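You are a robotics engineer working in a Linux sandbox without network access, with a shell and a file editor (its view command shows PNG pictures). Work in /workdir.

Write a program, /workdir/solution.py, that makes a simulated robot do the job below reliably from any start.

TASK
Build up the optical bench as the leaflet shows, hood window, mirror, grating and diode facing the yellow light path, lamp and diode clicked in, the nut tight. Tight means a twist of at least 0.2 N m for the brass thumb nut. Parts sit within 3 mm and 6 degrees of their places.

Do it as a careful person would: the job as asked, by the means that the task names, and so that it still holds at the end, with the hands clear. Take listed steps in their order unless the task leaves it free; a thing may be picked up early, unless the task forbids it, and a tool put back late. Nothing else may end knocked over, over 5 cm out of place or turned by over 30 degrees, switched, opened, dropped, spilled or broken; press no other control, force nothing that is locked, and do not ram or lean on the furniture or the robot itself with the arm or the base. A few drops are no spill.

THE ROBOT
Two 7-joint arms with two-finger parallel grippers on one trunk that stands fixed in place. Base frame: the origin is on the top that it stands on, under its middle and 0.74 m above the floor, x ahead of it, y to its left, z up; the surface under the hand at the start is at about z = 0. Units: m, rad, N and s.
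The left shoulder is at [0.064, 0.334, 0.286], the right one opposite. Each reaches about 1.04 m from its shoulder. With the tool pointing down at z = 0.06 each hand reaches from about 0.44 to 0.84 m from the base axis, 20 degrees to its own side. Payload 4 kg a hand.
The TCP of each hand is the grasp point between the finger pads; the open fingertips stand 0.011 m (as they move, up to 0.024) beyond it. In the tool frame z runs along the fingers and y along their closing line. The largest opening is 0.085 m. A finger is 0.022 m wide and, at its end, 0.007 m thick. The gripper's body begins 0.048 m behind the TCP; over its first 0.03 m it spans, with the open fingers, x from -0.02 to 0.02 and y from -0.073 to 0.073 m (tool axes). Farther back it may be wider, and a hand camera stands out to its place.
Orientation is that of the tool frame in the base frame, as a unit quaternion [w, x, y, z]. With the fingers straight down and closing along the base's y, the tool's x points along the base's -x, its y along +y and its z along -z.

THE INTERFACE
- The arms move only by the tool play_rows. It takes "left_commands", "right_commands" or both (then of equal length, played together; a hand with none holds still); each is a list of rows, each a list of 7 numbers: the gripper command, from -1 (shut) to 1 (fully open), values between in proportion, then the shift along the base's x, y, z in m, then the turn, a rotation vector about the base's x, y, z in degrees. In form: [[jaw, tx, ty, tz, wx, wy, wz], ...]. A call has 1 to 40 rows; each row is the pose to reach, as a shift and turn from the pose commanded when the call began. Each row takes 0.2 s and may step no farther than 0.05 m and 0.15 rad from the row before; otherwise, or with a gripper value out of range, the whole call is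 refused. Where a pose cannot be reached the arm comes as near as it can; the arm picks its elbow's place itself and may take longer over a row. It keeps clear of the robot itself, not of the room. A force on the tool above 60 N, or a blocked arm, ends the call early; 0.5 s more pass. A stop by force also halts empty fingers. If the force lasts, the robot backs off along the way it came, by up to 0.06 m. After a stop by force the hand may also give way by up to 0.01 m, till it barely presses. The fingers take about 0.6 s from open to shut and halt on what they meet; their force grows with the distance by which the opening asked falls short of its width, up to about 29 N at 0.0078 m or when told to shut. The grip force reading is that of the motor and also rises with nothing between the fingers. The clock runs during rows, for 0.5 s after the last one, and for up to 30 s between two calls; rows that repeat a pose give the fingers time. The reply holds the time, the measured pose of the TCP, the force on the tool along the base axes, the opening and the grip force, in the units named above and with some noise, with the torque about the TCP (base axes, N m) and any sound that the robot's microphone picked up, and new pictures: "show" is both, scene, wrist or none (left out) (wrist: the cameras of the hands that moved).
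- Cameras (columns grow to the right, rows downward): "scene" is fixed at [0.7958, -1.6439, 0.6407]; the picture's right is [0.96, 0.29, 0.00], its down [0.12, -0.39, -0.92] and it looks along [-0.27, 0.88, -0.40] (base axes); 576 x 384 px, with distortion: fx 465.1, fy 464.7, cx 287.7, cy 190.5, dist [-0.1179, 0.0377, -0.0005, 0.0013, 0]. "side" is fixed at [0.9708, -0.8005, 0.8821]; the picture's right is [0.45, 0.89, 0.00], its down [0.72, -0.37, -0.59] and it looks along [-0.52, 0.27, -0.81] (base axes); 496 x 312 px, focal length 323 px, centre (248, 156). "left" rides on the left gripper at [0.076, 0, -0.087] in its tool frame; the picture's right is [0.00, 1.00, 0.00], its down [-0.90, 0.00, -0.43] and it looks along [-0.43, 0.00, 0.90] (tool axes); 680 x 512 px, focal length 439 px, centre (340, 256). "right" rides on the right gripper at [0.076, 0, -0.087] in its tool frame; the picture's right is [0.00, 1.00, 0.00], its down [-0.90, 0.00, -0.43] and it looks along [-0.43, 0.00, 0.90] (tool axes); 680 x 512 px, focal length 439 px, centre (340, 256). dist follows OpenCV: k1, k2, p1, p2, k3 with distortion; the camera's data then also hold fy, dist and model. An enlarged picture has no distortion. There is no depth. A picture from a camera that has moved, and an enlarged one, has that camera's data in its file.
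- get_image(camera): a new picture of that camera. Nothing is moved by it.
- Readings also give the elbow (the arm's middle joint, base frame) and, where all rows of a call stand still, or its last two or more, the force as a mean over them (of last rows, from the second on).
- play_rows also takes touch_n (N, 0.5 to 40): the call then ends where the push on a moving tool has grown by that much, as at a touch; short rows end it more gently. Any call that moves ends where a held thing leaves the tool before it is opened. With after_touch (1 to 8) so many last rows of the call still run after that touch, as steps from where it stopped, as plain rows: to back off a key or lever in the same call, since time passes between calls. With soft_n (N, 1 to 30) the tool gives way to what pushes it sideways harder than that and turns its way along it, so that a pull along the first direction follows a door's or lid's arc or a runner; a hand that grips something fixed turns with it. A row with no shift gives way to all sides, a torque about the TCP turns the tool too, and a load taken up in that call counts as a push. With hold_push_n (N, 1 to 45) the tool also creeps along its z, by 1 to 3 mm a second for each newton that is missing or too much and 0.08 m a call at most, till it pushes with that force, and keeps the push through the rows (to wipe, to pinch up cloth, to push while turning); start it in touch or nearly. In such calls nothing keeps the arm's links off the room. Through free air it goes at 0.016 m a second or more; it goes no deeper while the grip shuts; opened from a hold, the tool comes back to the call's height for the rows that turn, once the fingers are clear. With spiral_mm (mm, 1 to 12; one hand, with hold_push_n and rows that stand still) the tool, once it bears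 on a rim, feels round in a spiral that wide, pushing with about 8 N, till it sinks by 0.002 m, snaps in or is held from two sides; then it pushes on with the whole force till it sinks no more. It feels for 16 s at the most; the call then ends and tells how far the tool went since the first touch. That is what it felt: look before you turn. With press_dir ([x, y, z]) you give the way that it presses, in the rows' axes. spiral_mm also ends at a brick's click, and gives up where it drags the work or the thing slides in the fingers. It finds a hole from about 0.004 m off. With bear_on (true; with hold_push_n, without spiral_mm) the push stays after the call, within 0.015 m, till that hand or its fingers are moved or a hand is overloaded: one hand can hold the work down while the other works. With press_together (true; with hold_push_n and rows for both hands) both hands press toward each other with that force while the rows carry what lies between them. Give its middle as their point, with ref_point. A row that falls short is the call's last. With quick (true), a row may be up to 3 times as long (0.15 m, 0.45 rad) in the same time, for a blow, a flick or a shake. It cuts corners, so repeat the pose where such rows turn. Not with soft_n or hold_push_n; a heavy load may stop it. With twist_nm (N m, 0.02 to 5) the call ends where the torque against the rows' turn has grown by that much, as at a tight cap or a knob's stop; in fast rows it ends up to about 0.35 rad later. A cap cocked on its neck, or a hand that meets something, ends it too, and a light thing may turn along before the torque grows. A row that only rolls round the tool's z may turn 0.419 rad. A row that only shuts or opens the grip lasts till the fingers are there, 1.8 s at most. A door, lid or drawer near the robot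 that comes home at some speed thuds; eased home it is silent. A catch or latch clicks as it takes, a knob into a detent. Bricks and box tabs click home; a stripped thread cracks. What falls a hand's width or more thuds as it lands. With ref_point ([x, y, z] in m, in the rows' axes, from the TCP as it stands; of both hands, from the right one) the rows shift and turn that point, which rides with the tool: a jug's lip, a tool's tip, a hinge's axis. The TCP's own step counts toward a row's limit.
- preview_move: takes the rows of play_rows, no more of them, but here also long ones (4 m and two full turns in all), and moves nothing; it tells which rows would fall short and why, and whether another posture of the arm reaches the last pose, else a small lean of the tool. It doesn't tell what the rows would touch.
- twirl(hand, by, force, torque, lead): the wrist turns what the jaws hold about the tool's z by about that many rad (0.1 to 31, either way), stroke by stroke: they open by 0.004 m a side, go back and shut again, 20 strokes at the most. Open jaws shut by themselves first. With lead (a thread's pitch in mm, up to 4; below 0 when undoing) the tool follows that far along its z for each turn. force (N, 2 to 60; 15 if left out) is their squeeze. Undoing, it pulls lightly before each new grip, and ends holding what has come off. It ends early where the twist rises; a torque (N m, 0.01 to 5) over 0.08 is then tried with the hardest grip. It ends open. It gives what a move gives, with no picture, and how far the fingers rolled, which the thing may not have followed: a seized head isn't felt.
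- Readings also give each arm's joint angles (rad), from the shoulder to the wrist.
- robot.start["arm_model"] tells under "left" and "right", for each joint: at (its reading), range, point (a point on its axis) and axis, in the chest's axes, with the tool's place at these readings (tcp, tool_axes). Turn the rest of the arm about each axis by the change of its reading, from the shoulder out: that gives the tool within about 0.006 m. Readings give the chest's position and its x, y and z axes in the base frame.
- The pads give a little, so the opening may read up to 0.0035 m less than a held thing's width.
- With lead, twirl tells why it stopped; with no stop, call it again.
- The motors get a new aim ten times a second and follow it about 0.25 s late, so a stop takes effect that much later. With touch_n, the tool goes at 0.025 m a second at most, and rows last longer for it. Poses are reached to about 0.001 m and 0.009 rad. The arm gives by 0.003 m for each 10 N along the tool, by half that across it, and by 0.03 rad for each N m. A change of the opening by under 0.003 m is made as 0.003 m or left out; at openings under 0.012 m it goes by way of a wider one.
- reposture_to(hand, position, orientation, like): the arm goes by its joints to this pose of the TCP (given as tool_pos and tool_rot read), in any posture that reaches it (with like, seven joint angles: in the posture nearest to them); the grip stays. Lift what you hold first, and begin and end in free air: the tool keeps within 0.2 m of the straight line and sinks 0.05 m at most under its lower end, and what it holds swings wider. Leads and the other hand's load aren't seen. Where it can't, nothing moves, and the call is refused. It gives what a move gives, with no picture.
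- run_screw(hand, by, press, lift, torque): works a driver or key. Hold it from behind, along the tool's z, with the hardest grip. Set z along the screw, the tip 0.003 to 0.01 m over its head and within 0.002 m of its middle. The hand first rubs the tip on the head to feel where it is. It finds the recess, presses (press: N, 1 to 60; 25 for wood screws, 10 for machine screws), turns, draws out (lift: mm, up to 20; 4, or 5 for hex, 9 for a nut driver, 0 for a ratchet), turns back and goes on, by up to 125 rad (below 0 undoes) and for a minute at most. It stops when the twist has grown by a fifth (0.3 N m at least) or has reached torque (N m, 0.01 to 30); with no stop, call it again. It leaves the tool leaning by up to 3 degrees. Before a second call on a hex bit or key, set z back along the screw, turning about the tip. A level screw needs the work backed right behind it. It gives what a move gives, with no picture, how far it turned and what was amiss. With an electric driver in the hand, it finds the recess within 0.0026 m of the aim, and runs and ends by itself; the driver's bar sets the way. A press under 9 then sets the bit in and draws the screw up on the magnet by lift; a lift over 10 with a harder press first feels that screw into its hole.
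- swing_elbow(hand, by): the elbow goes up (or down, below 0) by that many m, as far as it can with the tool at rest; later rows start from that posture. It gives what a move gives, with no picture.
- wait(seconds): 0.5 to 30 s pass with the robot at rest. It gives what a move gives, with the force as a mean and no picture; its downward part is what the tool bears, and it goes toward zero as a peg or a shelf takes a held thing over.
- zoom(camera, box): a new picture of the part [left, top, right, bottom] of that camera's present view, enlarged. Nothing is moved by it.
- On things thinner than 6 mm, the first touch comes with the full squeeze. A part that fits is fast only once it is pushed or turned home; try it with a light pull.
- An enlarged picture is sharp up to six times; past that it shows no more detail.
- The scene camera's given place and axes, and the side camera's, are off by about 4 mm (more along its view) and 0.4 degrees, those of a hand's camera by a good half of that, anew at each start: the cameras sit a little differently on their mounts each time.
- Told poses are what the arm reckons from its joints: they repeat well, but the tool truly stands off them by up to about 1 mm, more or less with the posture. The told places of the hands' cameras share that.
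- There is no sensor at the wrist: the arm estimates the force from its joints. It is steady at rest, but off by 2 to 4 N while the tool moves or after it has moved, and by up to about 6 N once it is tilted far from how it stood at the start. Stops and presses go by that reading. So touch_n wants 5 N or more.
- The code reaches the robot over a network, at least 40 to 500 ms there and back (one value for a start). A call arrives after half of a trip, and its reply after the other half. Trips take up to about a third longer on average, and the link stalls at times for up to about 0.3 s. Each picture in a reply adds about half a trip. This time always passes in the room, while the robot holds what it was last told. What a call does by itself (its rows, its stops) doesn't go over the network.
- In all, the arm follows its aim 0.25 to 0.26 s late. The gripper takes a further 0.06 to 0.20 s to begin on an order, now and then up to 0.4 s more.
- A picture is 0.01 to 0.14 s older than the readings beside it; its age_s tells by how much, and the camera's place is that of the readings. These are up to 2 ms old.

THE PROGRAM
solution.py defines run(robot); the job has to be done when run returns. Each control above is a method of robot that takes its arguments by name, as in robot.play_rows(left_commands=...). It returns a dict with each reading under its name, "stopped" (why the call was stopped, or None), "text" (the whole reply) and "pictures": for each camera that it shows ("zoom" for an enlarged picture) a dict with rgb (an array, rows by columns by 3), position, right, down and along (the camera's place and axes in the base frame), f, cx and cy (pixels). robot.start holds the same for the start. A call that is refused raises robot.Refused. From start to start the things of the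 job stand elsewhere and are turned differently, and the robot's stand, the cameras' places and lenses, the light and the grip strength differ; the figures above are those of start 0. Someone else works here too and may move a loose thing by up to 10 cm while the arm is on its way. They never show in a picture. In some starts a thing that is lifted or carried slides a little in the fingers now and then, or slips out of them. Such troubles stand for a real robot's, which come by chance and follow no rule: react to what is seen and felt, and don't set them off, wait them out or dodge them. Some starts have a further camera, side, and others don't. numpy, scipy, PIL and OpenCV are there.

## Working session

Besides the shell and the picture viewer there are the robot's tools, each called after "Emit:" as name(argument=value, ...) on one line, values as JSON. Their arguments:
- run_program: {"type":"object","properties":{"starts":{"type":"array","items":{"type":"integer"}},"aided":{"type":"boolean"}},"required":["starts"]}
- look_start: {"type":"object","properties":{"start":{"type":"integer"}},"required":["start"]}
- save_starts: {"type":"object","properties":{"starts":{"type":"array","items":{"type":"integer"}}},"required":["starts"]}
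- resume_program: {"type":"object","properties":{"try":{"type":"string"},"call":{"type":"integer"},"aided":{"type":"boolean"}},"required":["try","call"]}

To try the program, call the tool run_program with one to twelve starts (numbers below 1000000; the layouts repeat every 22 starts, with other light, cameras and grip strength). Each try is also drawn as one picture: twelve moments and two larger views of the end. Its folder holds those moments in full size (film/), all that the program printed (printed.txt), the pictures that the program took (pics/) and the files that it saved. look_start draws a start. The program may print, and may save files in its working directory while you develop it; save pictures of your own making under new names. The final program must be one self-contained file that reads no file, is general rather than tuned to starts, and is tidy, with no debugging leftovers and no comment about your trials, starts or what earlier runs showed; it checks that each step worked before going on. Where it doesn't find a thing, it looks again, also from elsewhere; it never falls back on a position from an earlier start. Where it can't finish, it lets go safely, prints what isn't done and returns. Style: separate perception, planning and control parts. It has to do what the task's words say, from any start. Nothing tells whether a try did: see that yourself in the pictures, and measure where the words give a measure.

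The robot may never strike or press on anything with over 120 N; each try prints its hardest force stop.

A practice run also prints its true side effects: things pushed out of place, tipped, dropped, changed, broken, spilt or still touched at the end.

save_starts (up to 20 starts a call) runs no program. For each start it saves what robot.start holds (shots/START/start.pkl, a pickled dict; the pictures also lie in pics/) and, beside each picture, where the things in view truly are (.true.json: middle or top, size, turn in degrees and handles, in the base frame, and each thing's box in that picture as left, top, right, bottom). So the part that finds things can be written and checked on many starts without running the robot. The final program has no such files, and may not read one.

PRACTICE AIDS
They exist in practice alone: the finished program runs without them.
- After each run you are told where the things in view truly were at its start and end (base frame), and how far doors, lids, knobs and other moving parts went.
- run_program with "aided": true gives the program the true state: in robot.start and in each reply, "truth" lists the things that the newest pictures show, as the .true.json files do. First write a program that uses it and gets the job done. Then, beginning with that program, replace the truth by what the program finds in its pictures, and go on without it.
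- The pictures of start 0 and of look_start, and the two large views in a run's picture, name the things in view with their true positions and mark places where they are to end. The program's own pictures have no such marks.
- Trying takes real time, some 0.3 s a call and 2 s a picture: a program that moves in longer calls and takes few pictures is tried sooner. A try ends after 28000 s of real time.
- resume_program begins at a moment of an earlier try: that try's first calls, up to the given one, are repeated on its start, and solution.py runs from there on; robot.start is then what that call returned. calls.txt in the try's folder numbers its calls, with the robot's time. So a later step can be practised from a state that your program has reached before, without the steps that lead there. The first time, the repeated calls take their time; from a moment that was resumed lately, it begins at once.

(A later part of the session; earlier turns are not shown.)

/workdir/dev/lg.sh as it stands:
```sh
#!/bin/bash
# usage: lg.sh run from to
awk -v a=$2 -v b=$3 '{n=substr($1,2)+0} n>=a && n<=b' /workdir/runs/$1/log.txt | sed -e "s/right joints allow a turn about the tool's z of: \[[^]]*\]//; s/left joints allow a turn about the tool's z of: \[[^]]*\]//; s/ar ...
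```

Emit:
run_program(starts=[59,31,33,34,36,39,40,41])

```text
start 59: the program ran to its end; ended at 1318 s after 572 calls; force stops 0; side effects: none; picture: runs/018_start59/film.png
truly, at the start (base frame, m): optical bench middle [0.2, -0.391, 0.031], turned -83.0 degrees; red lens holder middle [0.229, -0.237, 0.028], turned 63.0 degrees; brass slit plate middle [0.204, -0.207, 0.028], turned -1.0 degrees; blue mirror holder middle [0.214, -0.591, 0.028], turned 174.0 degrees; green grating holder middle [0.185, -0.776, 0.01], turned -113.0 degrees; flow cell middle [0.212, -0.651, 0.025], turned -96.0 degrees; lamp hood middle [0.162, 0.012, 0.025], turned -77.0 degrees; diode board middle [0.081, -0.717, 0.006], turned 77.0 degrees; deuterium lamp middle [0.299, -0.212, 0.013], turned 155.0 degrees; brass thumb nut middle [0.158, -0.545, 0.011], turned 142.0 degrees; scrap tray middle [0.378, -0.08, 0.011], turned -90.0 degrees; mirror caddy middle [0.178, -0.64, 0.009], turned -96.0 degrees; lamp caddy middle [0.173, -0.161, 0.009], turned -91.0 degrees; pump leaflet middle [0.647, 0.15, 0.133], turned -90.0 degrees; optics leaflet middle [0.453, -0.392, 0.133], turned -91.0 degrees; manifold lid middle [0.388, -0.71, 0.028], turned 180.0 degrees
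truly, at the end (base frame, m): optical bench middle [0.199, -0.391, 0.031], turned -83.0 degrees; red lens holder middle [0.228, -0.359, 0.035], turned -83.0 degrees; brass slit plate middle [0.233, -0.405, 0.035], turned -83.0 degrees; blue mirror holder middle [0.24, -0.464, 0.035], turned 142.0 degrees; green grating holder middle [0.18, -0.471, 0.035], turned 52.0 degrees; flow cell middle [0.167, -0.401, 0.032], turned -83.0 degrees; lamp hood middle [0.22, -0.308, 0.048], turned -83.0 degrees; diode board middle [0.162, -0.331, 0.037], turned -83.0 degrees; deuterium lamp middle [0.221, -0.306, 0.044], turned -11.0 degrees; brass thumb nut middle [0.15, -0.403, 0.056], turned 55.0 degrees; optics leaflet middle [0.453, -0.392, 0.133], turned -91.0 degrees; lamp caddy middle [0.173, -0.161, 0.009], turned -91.0 degrees
Trying again: the hood is not where it was.
The bench is built up.
sim 1318s real 2723s cpu 205s 351MB

start 31: the program ran to its end; ended at 1002 s after 329 calls; force stops 0; side effects: none; picture: runs/018_start31/film.png
truly, at the start (base frame, m): optical bench middle [0.495, -0.647, 0.031], turned -122.0 degrees; red lens holder middle [0.383, -0.546, 0.02], turned -56.0 degrees; brass slit plate middle [0.421, -0.428, 0.028], turned 45.0 degrees; blue mirror holder middle [0.677, -0.69, 0.028], turned -5.0 degrees; green grating holder middle [0.596, -0.766, 0.02], turned -94.0 degrees; flow cell middle [0.742, -0.738, 0.025], turned -61.0 degrees; lamp hood middle [0.341, -0.329, 0.041], turned 180.0 degrees; diode board middle [0.765, -0.832, 0.01], turned -65.0 degrees; deuterium lamp middle [0.444, -0.351, 0.012], turned -4.0 degrees; brass thumb nut middle [0.676, -0.841, 0.011], turned -95.0 degrees; scrap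 tray middle [0.465, -0.214, 0.011], turned -45.0 degrees; pump leaflet middle [0.493, 0.139, 0.133], turned -45.0 degrees; steel head block middle [0.231, 0.064, 0.023], turned -45.0 degrees; wash housing middle [0.267, 0.1, 0.015], turned -45.0 degrees; clamp bar middle [0.197, 0.03, 0.013], turned -45.0 degrees; dark parts board middle [0.197, 0.069, 0.007], turned -45.0 degrees
truly, at the end (base frame, m): optical bench middle [0.494, -0.647, 0.031], turned -122.0 degrees; red lens holder middle [0.536, -0.641, 0.035], turned 57.0 degrees; brass slit plate middle [0.512, -0.679, 0.035], turned -122.0 degrees; blue mirror holder middle [0.479, -0.728, 0.035], turned 103.0 degrees; green grating holder middle [0.429, -0.697, 0.035], turned 13.0 degrees; flow cell middle [0.463, -0.634, 0.032], turned -123.0 degrees; lamp hood middle [0.563, -0.598, 0.048], turned -122.0 degrees; diode board middle [0.503, -0.577, 0.037], turned -122.0 degrees; deuterium lamp middle [0.565, -0.595, 0.044], turned 120.0 degrees; brass thumb nut middle [0.449, -0.625, 0.056], turned -115.0 degrees; optics leaflet middle [0.732, -0.402, 0.133], turned -43.0 degrees; mirror caddy middle [0.708, -0.748, 0.009], turned -61.0 degrees; manifold lid middle [0.918, -0.652, 0.028], turned -135.0 degrees
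The bench is built up.
sim 1002s real 1949s cpu 136s 351MB

start 33: the program ran to its end; ended at 866 s after 321 calls; force stops 0; side effects: none; picture: runs/018_start33/film.png
truly, at the start (base frame, m): optical bench middle [0.485, -0.549, 0.031], turned -125.0 degrees; red lens holder middle [0.373, -0.307, 0.02], turned 166.0 degrees; brass slit plate middle [0.326, -0.345, 0.028], turned 51.0 degrees; blue mirror holder middle [0.75, -0.732, 0.02], turned 146.0 degrees; green grating holder middle [0.538, -0.657, 0.02], turned 141.0 degrees; flow cell middle [0.672, -0.676, 0.025], turned -45.0 degrees; lamp hood middle [0.304, -0.262, 0.033], turned -122.0 degrees; diode board middle [0.671, -0.594, 0.006], turned -90.0 degrees; deuterium lamp middle [0.243, -0.402, 0.019], turned -22.0 degrees; brass thumb nut middle [0.649, -0.812, 0.008], turned -137.0 degrees; pump leaflet middle [0.422, 0.21, 0.133], turned -45.0 degrees; optics leaflet middle [0.651, -0.334, 0.133], turned -51.0 degrees; scrap tray middle [0.395, -0.143, 0.011], turned -45.0 degrees; lamp caddy middle [0.271, -0.342, 0.009], turned -39.0 degrees; mirror caddy middle [0.642, -0.694, 0.009], turned -45.0 degrees
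truly, at the end (base frame, m): optical bench middle [0.485, -0.549, 0.031], turned -125.0 degrees; red lens holder middle [0.528, -0.545, 0.035], turned 55.0 degrees; brass slit plate middle [0.501, -0.582, 0.035], turned -125.0 degrees; blue mirror holder middle [0.465, -0.63, 0.035], turned 99.0 degrees; green grating holder middle [0.417, -0.595, 0.035], turned 10.0 degrees; flow cell middle [0.454, -0.535, 0.032], turned -125.0 degrees; lamp hood middle [0.557, -0.502, 0.048], turned -126.0 degrees; diode board middle [0.498, -0.48, 0.037], turned -125.0 degrees; deuterium lamp middle [0.559, -0.501, 0.044], turned -122.0 degrees; brass thumb nut middle [0.441, -0.525, 0.056], turned -37.0 degrees; optics leaflet middle [0.651, -0.334, 0.133], turned -51.0 degrees; lamp caddy middle [0.271, -0.342, 0.009], turned -39.0 degrees
The bench is built up.
sim 866s real 1810s cpu 137s 348MB

start 34: the program ran to its end; ended at 1022 s after 370 calls; force stops 0; side effects: none; picture: runs/018_start34/film.png
truly, at the start (base frame, m): optical bench middle [0.46, -0.555, 0.031], turned -125.0 degrees; red lens holder middle [0.289, -0.459, 0.02], turned 106.0 degrees; brass slit plate middle [0.35, -0.357, 0.028], turned 45.0 degrees; blue mirror holder middle [0.521, -0.673, 0.02], turned 179.0 degrees; green grating holder middle [0.583, -0.762, 0.024], turned 146.0 degrees; flow cell middle [0.674, -0.684, 0.025], turned -47.0 degrees; lamp hood middle [0.339, -0.208, 0.029], turned -19.0 degrees; diode board middle [0.598, -0.652, 0.014], turned 127.0 degrees; deuterium lamp middle [0.357, -0.288, 0.012], turned 69.0 degrees; brass thumb nut middle [0.768, -0.701, 0.008], turned 135.0 degrees; scrap tray middle [0.399, -0.136, 0.011],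 turned -45.0 degrees; pump leaflet middle [0.422, 0.21, 0.133], turned -45.0 degrees; lamp caddy middle [0.296, -0.348, 0.009], turned -45.0 degrees; optics leaflet middle [0.662, -0.315, 0.133], turned -39.0 degrees; mirror caddy middle [0.644, -0.702, 0.009], turned -47.0 degrees
truly, at the end (base frame, m): optical bench middle [0.459, -0.555, 0.031], turned -125.0 degrees; red lens holder middle [0.502, -0.55, 0.035], turned 55.0 degrees; brass slit plate middle [0.476, -0.588, 0.035], turned -125.0 degrees; blue mirror holder middle [0.441, -0.635, 0.035], turned 100.0 degrees; green grating holder middle [0.392, -0.602, 0.035], turned 10.0 degrees; flow cell middle [0.428, -0.541, 0.032], turned -124.0 degrees; lamp hood middle [0.531, -0.507, 0.048], turned -125.0 degrees; diode board middle [0.471, -0.485, 0.037], turned -125.0 degrees; deuterium lamp middle [0.532, -0.506, 0.044], turned -8.0 degrees; brass thumb nut middle [0.415, -0.531, 0.056], turned 152.0 degrees; mirror caddy middle [0.643, -0.702, 0.009], turned -47.0 degrees
Trying again: the hood is nowhere to be seen.
The bench is built up.
sim 1022s real 2146s cpu 195s 372MB

start 36: the program ran to its end; ended at 1024 s after 336 calls; force stops 0; side effects: none; picture: runs/018_start36/film.png
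truly, at the start (base frame, m): optical bench middle [0.404, -0.554, 0.031], turned -120.0 degrees; red lens holder middle [0.361, -0.383, 0.028], turned -146.0 degrees; brass slit plate middle [0.365, -0.339, 0.028], turned 40.0 degrees; blue mirror holder middle [0.686, -0.794, 0.02], turned -39.0 degrees; green grating holder middle [0.531, -0.737, 0.01], turned -180.0 degrees; flow cell middle [0.724, -0.712, 0.025], turned 41.0 degrees; lamp hood middle [0.297, -0.24, 0.041], turned 137.0 degrees; diode board middle [0.695, -0.633, 0.01], turned 45.0 degrees; deuterium lamp middle [0.258, -0.403, 0.012], turned -92.0 degrees; brass thumb nut middle [0.601, -0.589, 0.008], turned 104.0 degrees; scrap tray middle [0.395, -0.143, 0.011], turned -45.0 degrees; pump leaflet middle [0.422, 0.21, 0.133], turned -45.0 degrees; optics leaflet middle [0.639, -0.349, 0.133], turned -41.0 degrees; lamp caddy middle [0.311, -0.325, 0.009], turned -50.0 degrees
truly, at the end (base frame, m): optical bench middle [0.403, -0.554, 0.031], turned -120.0 degrees; red lens holder middle [0.445, -0.545, 0.035], turned 60.0 degrees; brass slit plate middle [0.422, -0.585, 0.035], turned -120.0 degrees; blue mirror holder middle [0.392, -0.636, 0.035], turned 105.0 degrees; green grating holder middle [0.34, -0.606, 0.035], turned 15.0 degrees; flow cell middle [0.371, -0.542, 0.032], turned -121.0 degrees; lamp hood middle [0.471, -0.501, 0.048], turned -120.0 degrees; diode board middle [0.409, -0.483, 0.037], turned -120.0 degrees; deuterium lamp middle [0.472, -0.498, 0.044], turned -49.0 degrees; brass thumb nut middle [0.357, -0.534, 0.056], turned 2.0 degrees; mirror caddy middle [0.642, -0.695, 0.009], turned -45.0 degrees; optics leaflet middle [0.639, -0.349, 0.133], turned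 -41.0 degrees; manifold lid middle [0.847, -0.581, 0.028], turned -135.0 degrees
The bench is built up.
sim 1024s real 2073s cpu 135s 348MB

start 39: the program ran to its end; ended at 1097 s after 341 calls; force stops 0; side effects: none; picture: runs/018_start39/film.png
truly, at the start (base frame, m): optical bench middle [0.448, -0.593, 0.031], turned -124.0 degrees; red lens holder middle [0.35, -0.392, 0.028], turned 58.0 degrees; brass slit plate middle [0.363, -0.363, 0.028], turned 68.0 degrees; blue mirror holder middle [0.533, -0.704, 0.02], turned 96.0 degrees; green grating holder middle [0.597, -0.658, 0.028], turned -141.0 degrees; flow cell middle [0.75, -0.708, 0.025], turned -113.0 degrees; lamp hood middle [0.234, -0.383, 0.041], turned -74.0 degrees; diode board middle [0.707, -0.647, 0.017], turned -141.0 degrees; deuterium lamp middle [0.342, -0.301, 0.017], turned 22.0 degrees; brass thumb nut middle [0.611, -0.718, 0.016], turned 49.0 degrees; optics leaflet middle [0.642, -0.352, 0.133], turned -43.0 degrees; scrap tray middle [0.395, -0.143, 0.011], turned -45.0 degrees; lamp caddy middle [0.309, -0.376, 0.009], turned -22.0 degrees; pump leaflet middle [0.422, 0.21, 0.133], turned -45.0 degrees; steel head block middle [0.16, 0.134, 0.023], turned -45.0 degrees; mirror caddy middle [0.656, -0.677, 0.009], turned -51.0 degrees
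truly, at the end (base frame, m): optical bench middle [0.447, -0.593, 0.031], turned -124.0 degrees; red lens holder middle [0.49, -0.587, 0.035], turned -124.0 degrees; brass slit plate middle [0.464, -0.625, 0.035], turned 56.0 degrees; blue mirror holder middle [0.43, -0.674, 0.035], turned 101.0 degrees; green grating holder middle [0.381, -0.64, 0.035], turned 11.0 degrees; flow cell middle [0.416, -0.579, 0.032], turned -124.0 degrees; lamp hood middle [0.517, -0.545, 0.048], turned -124.0 degrees; diode board middle [0.458, -0.523, 0.037], turned -123.0 degrees; deuterium lamp middle [0.52, -0.543, 0.044], turned -141.0 degrees; brass thumb nut middle [0.403, -0.57, 0.056], turned -125.0 degrees; mirror caddy middle [0.656, -0.677, 0.009], turned -51.0 degrees; optics leaflet middle [0.642, -0.352, 0.133], turned -43.0 degrees
Trying again: the cell does not sit right.
The bench is built up.
sim 1097s real 2298s cpu 134s 347MB

start 40: the program ran to its end; ended at 1048 s after 345 calls; force stops 0; side effects: none; picture: runs/018_start40/film.png
truly, at the start (base frame, m): optical bench middle [0.551, -0.609, 0.031], turned -144.0 degrees; red lens holder middle [0.365, -0.28, 0.015], turned -41.0 degrees; brass slit plate middle [0.437, -0.397, 0.028], turned 57.0 degrees; blue mirror holder middle [0.622, -0.726, 0.028], turned 18.0 degrees; green grating holder middle [0.693, -0.653, 0.02], turned 47.0 degrees; flow cell middle [0.765, -0.779, 0.021], turned -12.0 degrees; lamp hood middle [0.341, -0.375, 0.041], turned -44.0 degrees; diode board middle [0.793, -0.821, 0.006], turned 177.0 degrees; deuterium lamp middle [0.3, -0.442, 0.016], turned -81.0 degrees; brass thumb nut middle [0.656, -0.813, 0.016], turned 89.0 degrees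; pump leaflet middle [0.493, 0.139, 0.133], turned -45.0 degrees; scrap tray middle [0.465, -0.214, 0.011], turned -45.0 degrees; wash housing middle [0.267, 0.1, 0.015], turned -45.0 degrees; steel head block middle [0.231, 0.064, 0.023], turned -45.0 degrees; optics leaflet middle [0.716, -0.419, 0.133], turned -47.0 degrees
truly, at the end (base frame, m): optical bench middle [0.551, -0.609, 0.031], turned -144.0 degrees; red lens holder middle [0.593, -0.618, 0.035], turned -144.0 degrees; brass slit plate middle [0.556, -0.645, 0.035], turned -144.0 degrees; blue mirror holder middle [0.508, -0.679, 0.035], turned 81.0 degrees; green grating holder middle [0.472, -0.631, 0.035], turned -9.0 degrees; flow cell middle [0.526, -0.586, 0.032], turned -143.0 degrees; lamp hood middle [0.633, -0.587, 0.048], turned -143.0 degrees; diode board middle [0.585, -0.547, 0.037], turned -144.0 degrees; deuterium lamp middle [0.636, -0.586, 0.044], turned -131.0 degrees; brass thumb nut middle [0.516, -0.572, 0.056], turned 46.0 degrees; optics leaflet middle [0.716, -0.419, 0.133], turned -47.0 degrees; lamp caddy middle [0.382, -0.4, 0.009], turned -33.0 degrees
The bench is built up.
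sim 1048s real 2221s cpu 186s 343MB

start 41: the program ran to its end; ended at 1111 s after 408 calls; force stops 0; side effects: none; picture: runs/018_start41/film.png
truly, at the start (base frame, m): optical bench middle [0.465, -0.545, 0.031], turned -110.0 degrees; red lens holder middle [0.252, -0.401, 0.028], turned -83.0 degrees; brass slit plate middle [0.348, -0.353, 0.028], turned 51.0 degrees; blue mirror holder middle [0.599, -0.763, 0.02], turned 43.0 degrees; green grating holder middle [0.642, -0.577, 0.024], turned -53.0 degrees; flow cell middle [0.758, -0.723, 0.022], turned 33.0 degrees; lamp hood middle [0.32, -0.175, 0.024], turned 46.0 degrees; diode board middle [0.682, -0.621, 0.01], turned 55.0 degrees; deuterium lamp middle [0.395, -0.473, 0.013], turned 157.0 degrees; brass thumb nut middle [0.67, -0.811, 0.008], turned -140.0 degrees; pump leaflet middle [0.422, 0.21, 0.133], turned -45.0 degrees; scrap tray middle [0.4, -0.142, 0.011], turned -45.0 degrees; optics leaflet middle [0.663, -0.334, 0.133], turned -49.0 degrees; lamp caddy middle [0.292, -0.35, 0.009], turned -39.0 degrees; mirror caddy middle [0.642, -0.694, 0.009], turned -45.0 degrees
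truly, at the end (base frame, m): optical bench middle [0.465, -0.545, 0.031], turned -110.0 degrees; red lens holder middle [0.504, -0.53, 0.035], turned -110.0 degrees; brass slit plate middle [0.489, -0.572, 0.035], turned -110.0 degrees; blue mirror holder middle [0.468, -0.628, 0.035], turned 115.0 degrees; green grating holder middle [0.411, -0.608, 0.035], turned 25.0 degrees; flow cell middle [0.431, -0.539, 0.032], turned -110.0 degrees; lamp hood middle [0.522, -0.482, 0.048], turned -111.0 degrees; diode board middle [0.458, -0.474, 0.037], turned -111.0 degrees; deuterium lamp middle [0.523, -0.478, 0.044], turned 144.0 degrees; brass thumb nut middle [0.416, -0.533, 0.056], turned 111.0 degrees; mirror caddy middle [0.641, -0.694, 0.009], turned -45.0 degrees
Trying again: the fingers did not get hold of the hood.
Trying again: the fingers did not get hold of the hood.
The bench is built up.
sim 1111s real 2271s cpu 179s 351MB
```

```bash
cd /workdir; grep -l "truly" -r runs/018_start41 2>/dev/null | head; grep -H "BUG" runs/018_*/log.txt; F='go q\|bench True\|held .* rot \[ *-\?0\. *-\?0\. *-\?0\. *\]\|grip 85'; for r in 34 39 41 59; do echo "#### $r"; for n in $(grep "PRINT Trying" runs/018_start$r/log.txt | sed 's/\].*//; s/\[//'); do dev/lg.sh 018_start$r $((n-16)) $((n+12)) 150 | grep -v "$F" | cut -c1-130; echo ...; done; done; grep -h "stroke\|wind" runs/018_start59/log.txt | cut -c1-170 | awk 'NR<6 || NR>24'
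```

```text
#### 34
[101]  follow lens True m0.84 [ 0.6 -0.1  0. ] 0.1deg low -0.0 
[101]  follow mirror True m0.79 [-0.2 -0.1 -0. ] 0.5deg low 0.0 
[101]  follow grating True m0.85 [0.3 0.2 0.5] 1.1deg low -0.4 
[101]  follow diode True m0.87 [-0.2 -0.2  0.8] 1.7deg low 7.6 
[101]  follow slit True m0.75 [ 0.1 -0.1 -0. ] 1.0deg low 8.0 
[101]  follow nut True m0.96 [ 0.4 -0.2 -0.7] 3.2deg low -1.1 
[101]  follow cell True m0.67 [-0.1 -0.6  0.7] 2.9deg low 7.1 
[101] find hood False 16.7s
[101] PRINT Trying again: the hood is nowhere to be seen.
[101] == free_hand t214
[101] == advance hood t214
[101] == search hood t214
[101] == resurvey t214
...
#### 39
[264]   move touch=8 off [ 1.2 -0.1 25.1] F [ 0.4  2.1 -2.9] w29.7 the force on the tool changed 
[268]   move touch=8 off [ 1.  -0.8 24.4] F [-0.2  2.4 -5. ] w29.7 the force on the tool changed 
[271]   grip 39.0 -> 39.6 F [1.1 0.3 0.8]
[273]  follow cell True m1.17 [-0.3  0.3 -0. ] 2.4deg low 18.7 misfit [-0.   0.4  4. ] 0.6
[273] == inspect cell t735
[280]  review cell True m1.18 [-0.3  0.1  0.7] 1.9deg low 19.2 misfit [0.  0.1 4.7] 2.4
[280] PRINT Trying again: the cell does not sit right.
[280] == free_hand t749
[280] == advance cell t749
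[280] grasp cell w30 sp9 cost 1.3 tilt 2/0 0.1s
[281]   grip 39.0 -> 38.9 F [1.  1.6 1.4]
[283]  follow cell True m1.14 [ 0.3  0.2 -0. ] 0.6deg low 19.0 misfit [-0.3  0.3  4.7] 2.7
[283] grasp cell w30 sp9 cost 0.6 tilt 3/0 0.2s
[286]   move touch=8 off [0.1 0.  0.2] F [1.1 2.4 1.8] w38.9 
[287]   grip 0.0 -> 30.0 F [-0.1  2.5  1.5]
[289] place cell ('seat', 'tilt 0') 0.0s
...
#### 41
[93]  follow hood True m0.98 [ 0.2 -0.3 -0. ] 2.1deg low 0.8 
[93] grasp hood w55 sp9 cost 9.5 tilt 10/77 PINCH 0.4s
[96]   move touch=8 off [-0.   1.9  9. ] F [ 0.1 -0.6  4.1] w64.7 the force on the tool changed 
[97]   grip 63.6 -> 64.7 F [ 1.  -0.4  4.8]
[98] == inspect hood t235
[108]  review hood True m1.06 [-1.5 -1.1  0.1] 6.3deg low 0.3 
[108] PRINT Trying again: the fingers did not get hold of the hood.
[108] == free_hand t249
[108] == advance hood t249
[108] grasp hood w55 sp9 cost 10.0 tilt 10/95 PINCH 0.3s
[108] == inspect hood t249
[115]  review hood True m1.02 [-0.1 -0.   0.1] 0.7deg low 0.3 
[115] grasp hood w55 sp9 cost 10.0 tilt 10/95 PINCH 0.4s
[116]   grip 63.9 -> 64.4 F [-0.3  0.4  0.4]
[120]  follow hood True m0.96 [ 0.2 -0.4  0. ] 1.4deg low 0.6 
[120] grasp hood w55 sp9 cost 9.3 tilt 10/96 PINCH 0.6s
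...
[120]  follow hood True m0.96 [ 0.2 -0.4  0. ] 1.4deg low 0.6 
[120] grasp hood w55 sp9 cost 9.3 tilt 10/96 PINCH 0.6s
[123]   move touch=8 off [2.3 0.  8.2] F [0.  0.3 4.2] w64.4 the force on the tool changed 
[124]   grip 64.2 -> 64.4 F [0.  0.2 4.2]
[125] == inspect hood t289
[134]  review hood True m1.04 [-0.1  0.6 -0.1] 0.9deg low 0.4 
[134] PRINT Trying again: the fingers did not get hold of the hood.
[134] == free_hand t301
[134] == advance hood t301
[134] grasp hood w75 sp9 cost 10.6 tilt 0/86 PINCH 0.5s
[134] == inspect hood t301
[142]  review hood True m1.01 [0.3 0.  0.2] 1.0deg low 0.5 
[142] grasp hood w75 sp9 cost 10.5 tilt 0/86 PINCH 0.8s
[143]   grip 90.8 -> 85.1 F [1.8 1.9 1. ]
[144]   grip 83.8 -> 85.1 F [1.8 1.9 1. ]
[146]  follow hood True m0.97 [ 0.1 -0.5 -0. ] 1.7deg low 0.8 
[146] grasp hood w75 sp9 cost 9.9 tilt 0/86 PINCH 0.6s
...
#### 59
[100]   move touch=8 off [ 0.2 -0.1 -0.2] F [-0.9  0.2  1.4] w48.8 
[101]   grip 0.0 -> 40.1 F [-0.7  0.2  1.3]
[103] place hood ('rest [-0.52  0.85  0.07] at [  68.  -688.4   20. ]', 'tilt 34') 1.1s
[108]   move touch=6 off [ 0.6 -0.6  7.2] F [-0.2 -0.8  1.6] w40.1 the force on the tool changed 
[109]   grip 48.9 -> 49.6 F [-0.5 -0.8  1.1]
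[110] == advance hood t271
[110] grasp hood w45 sp9 cost 4.0 tilt 57/30 0.0s
[111]   grip 54.3 -> 54.3 F [-1.3 -0.1 -0.8]
[115]  follow hood False m0.01 [0. 0. 0.] 0.0deg low 6.7 
[115] PRINT Trying again: the hood is not where it was.
[115] == free_hand t293
[115] == advance hood t293
[115] == search hood t293
[124] find hood ([  47. , -664.1,   20.5]), [-0.53,  0.85,  0.06])) 1.8s
[124] == advance hood t312
[124] grasp hood w45 sp9 cost 6.4 tilt 56/30 0.1s
[125]   grip 54.3 -> 54.3 F [-1.5  1.6  1.3]
...
[425] == wind t973
[427]   stroke left 0.00 F [-0.9 -1.1  4.4] w25.6 ['[-0.1, -0.01, 0.13]'] 
[431]   stroke left 0.00 F [-2.  -1.5  1.1] w25.6 ['[-0.18, -0.02, 0.15]'] 
[435]   stroke left 0.01 F [ 1.  -2.1  1.3] w25.6 ['[-0.42, 0.01, 0.2]'] 
[439]   stroke left 0.01 F [ 2.2 -2.7  1.8] w25.6 ['[-0.24, 0.03, 0.3]'] 
[519]   stroke left 0.01 F [-0.5  0.   2. ] w25.3 ['[-0.35, 0.12, 0.19]'] 
[523]   stroke left 0.01 F [ 2.1 -2.2  1.6] w25.3 ['[-0.37, 0.12, 0.35]'] 
[527]   stroke left 0.00 F [-4.7  0.9  0.2] w25.3 ['[0.04, 0.09, 0.21]'] 
[531]   stroke left 0.37 F [ 2.2 -0.5  2. ] w25.3 ['[-0.22, 0.1, 0.23]'] stopped in row 13 (right hand): the torque grew by the amount asked; t
[535]   stroke left 1.06 F [ 0.9 -0.7  0. ] w26.0 ['[-0.13, 0.18, 0.17]'] stopped in row 6 (right hand): the torque grew by the amount asked; th
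[539]   stroke left 0.00 F [-0.1 -0.4  1. ] w26.0 ['[-0.14, 0.1, 0.22]'] 
[543]   stroke left 0.00 F [-1.1 -0.2  2.3] w25.6 ['[-0.29, 0.12, 0.1]'] 
[547]   stroke left 1.27 F [-0.1 -0.5  0.4] w25.3 ['[-0.22, -0.08, 0.02]'] stopped in row 4 (right hand): the torque grew by the amount asked; th
[551]   stroke left 1.25 F [1.7 0.  1.9] w25.3 ['[-0.44, 0.05, 0.27]'] stopped in row 5 (right hand): the torque grew by the amount asked; th
[555]   stroke left 1.57 F [-1.6 -0.4  0.2] w26.0 ['[-0.2, -0.35, -0.1]'] stopped in row 2 (right hand): the torque grew by the amount asked; th
```

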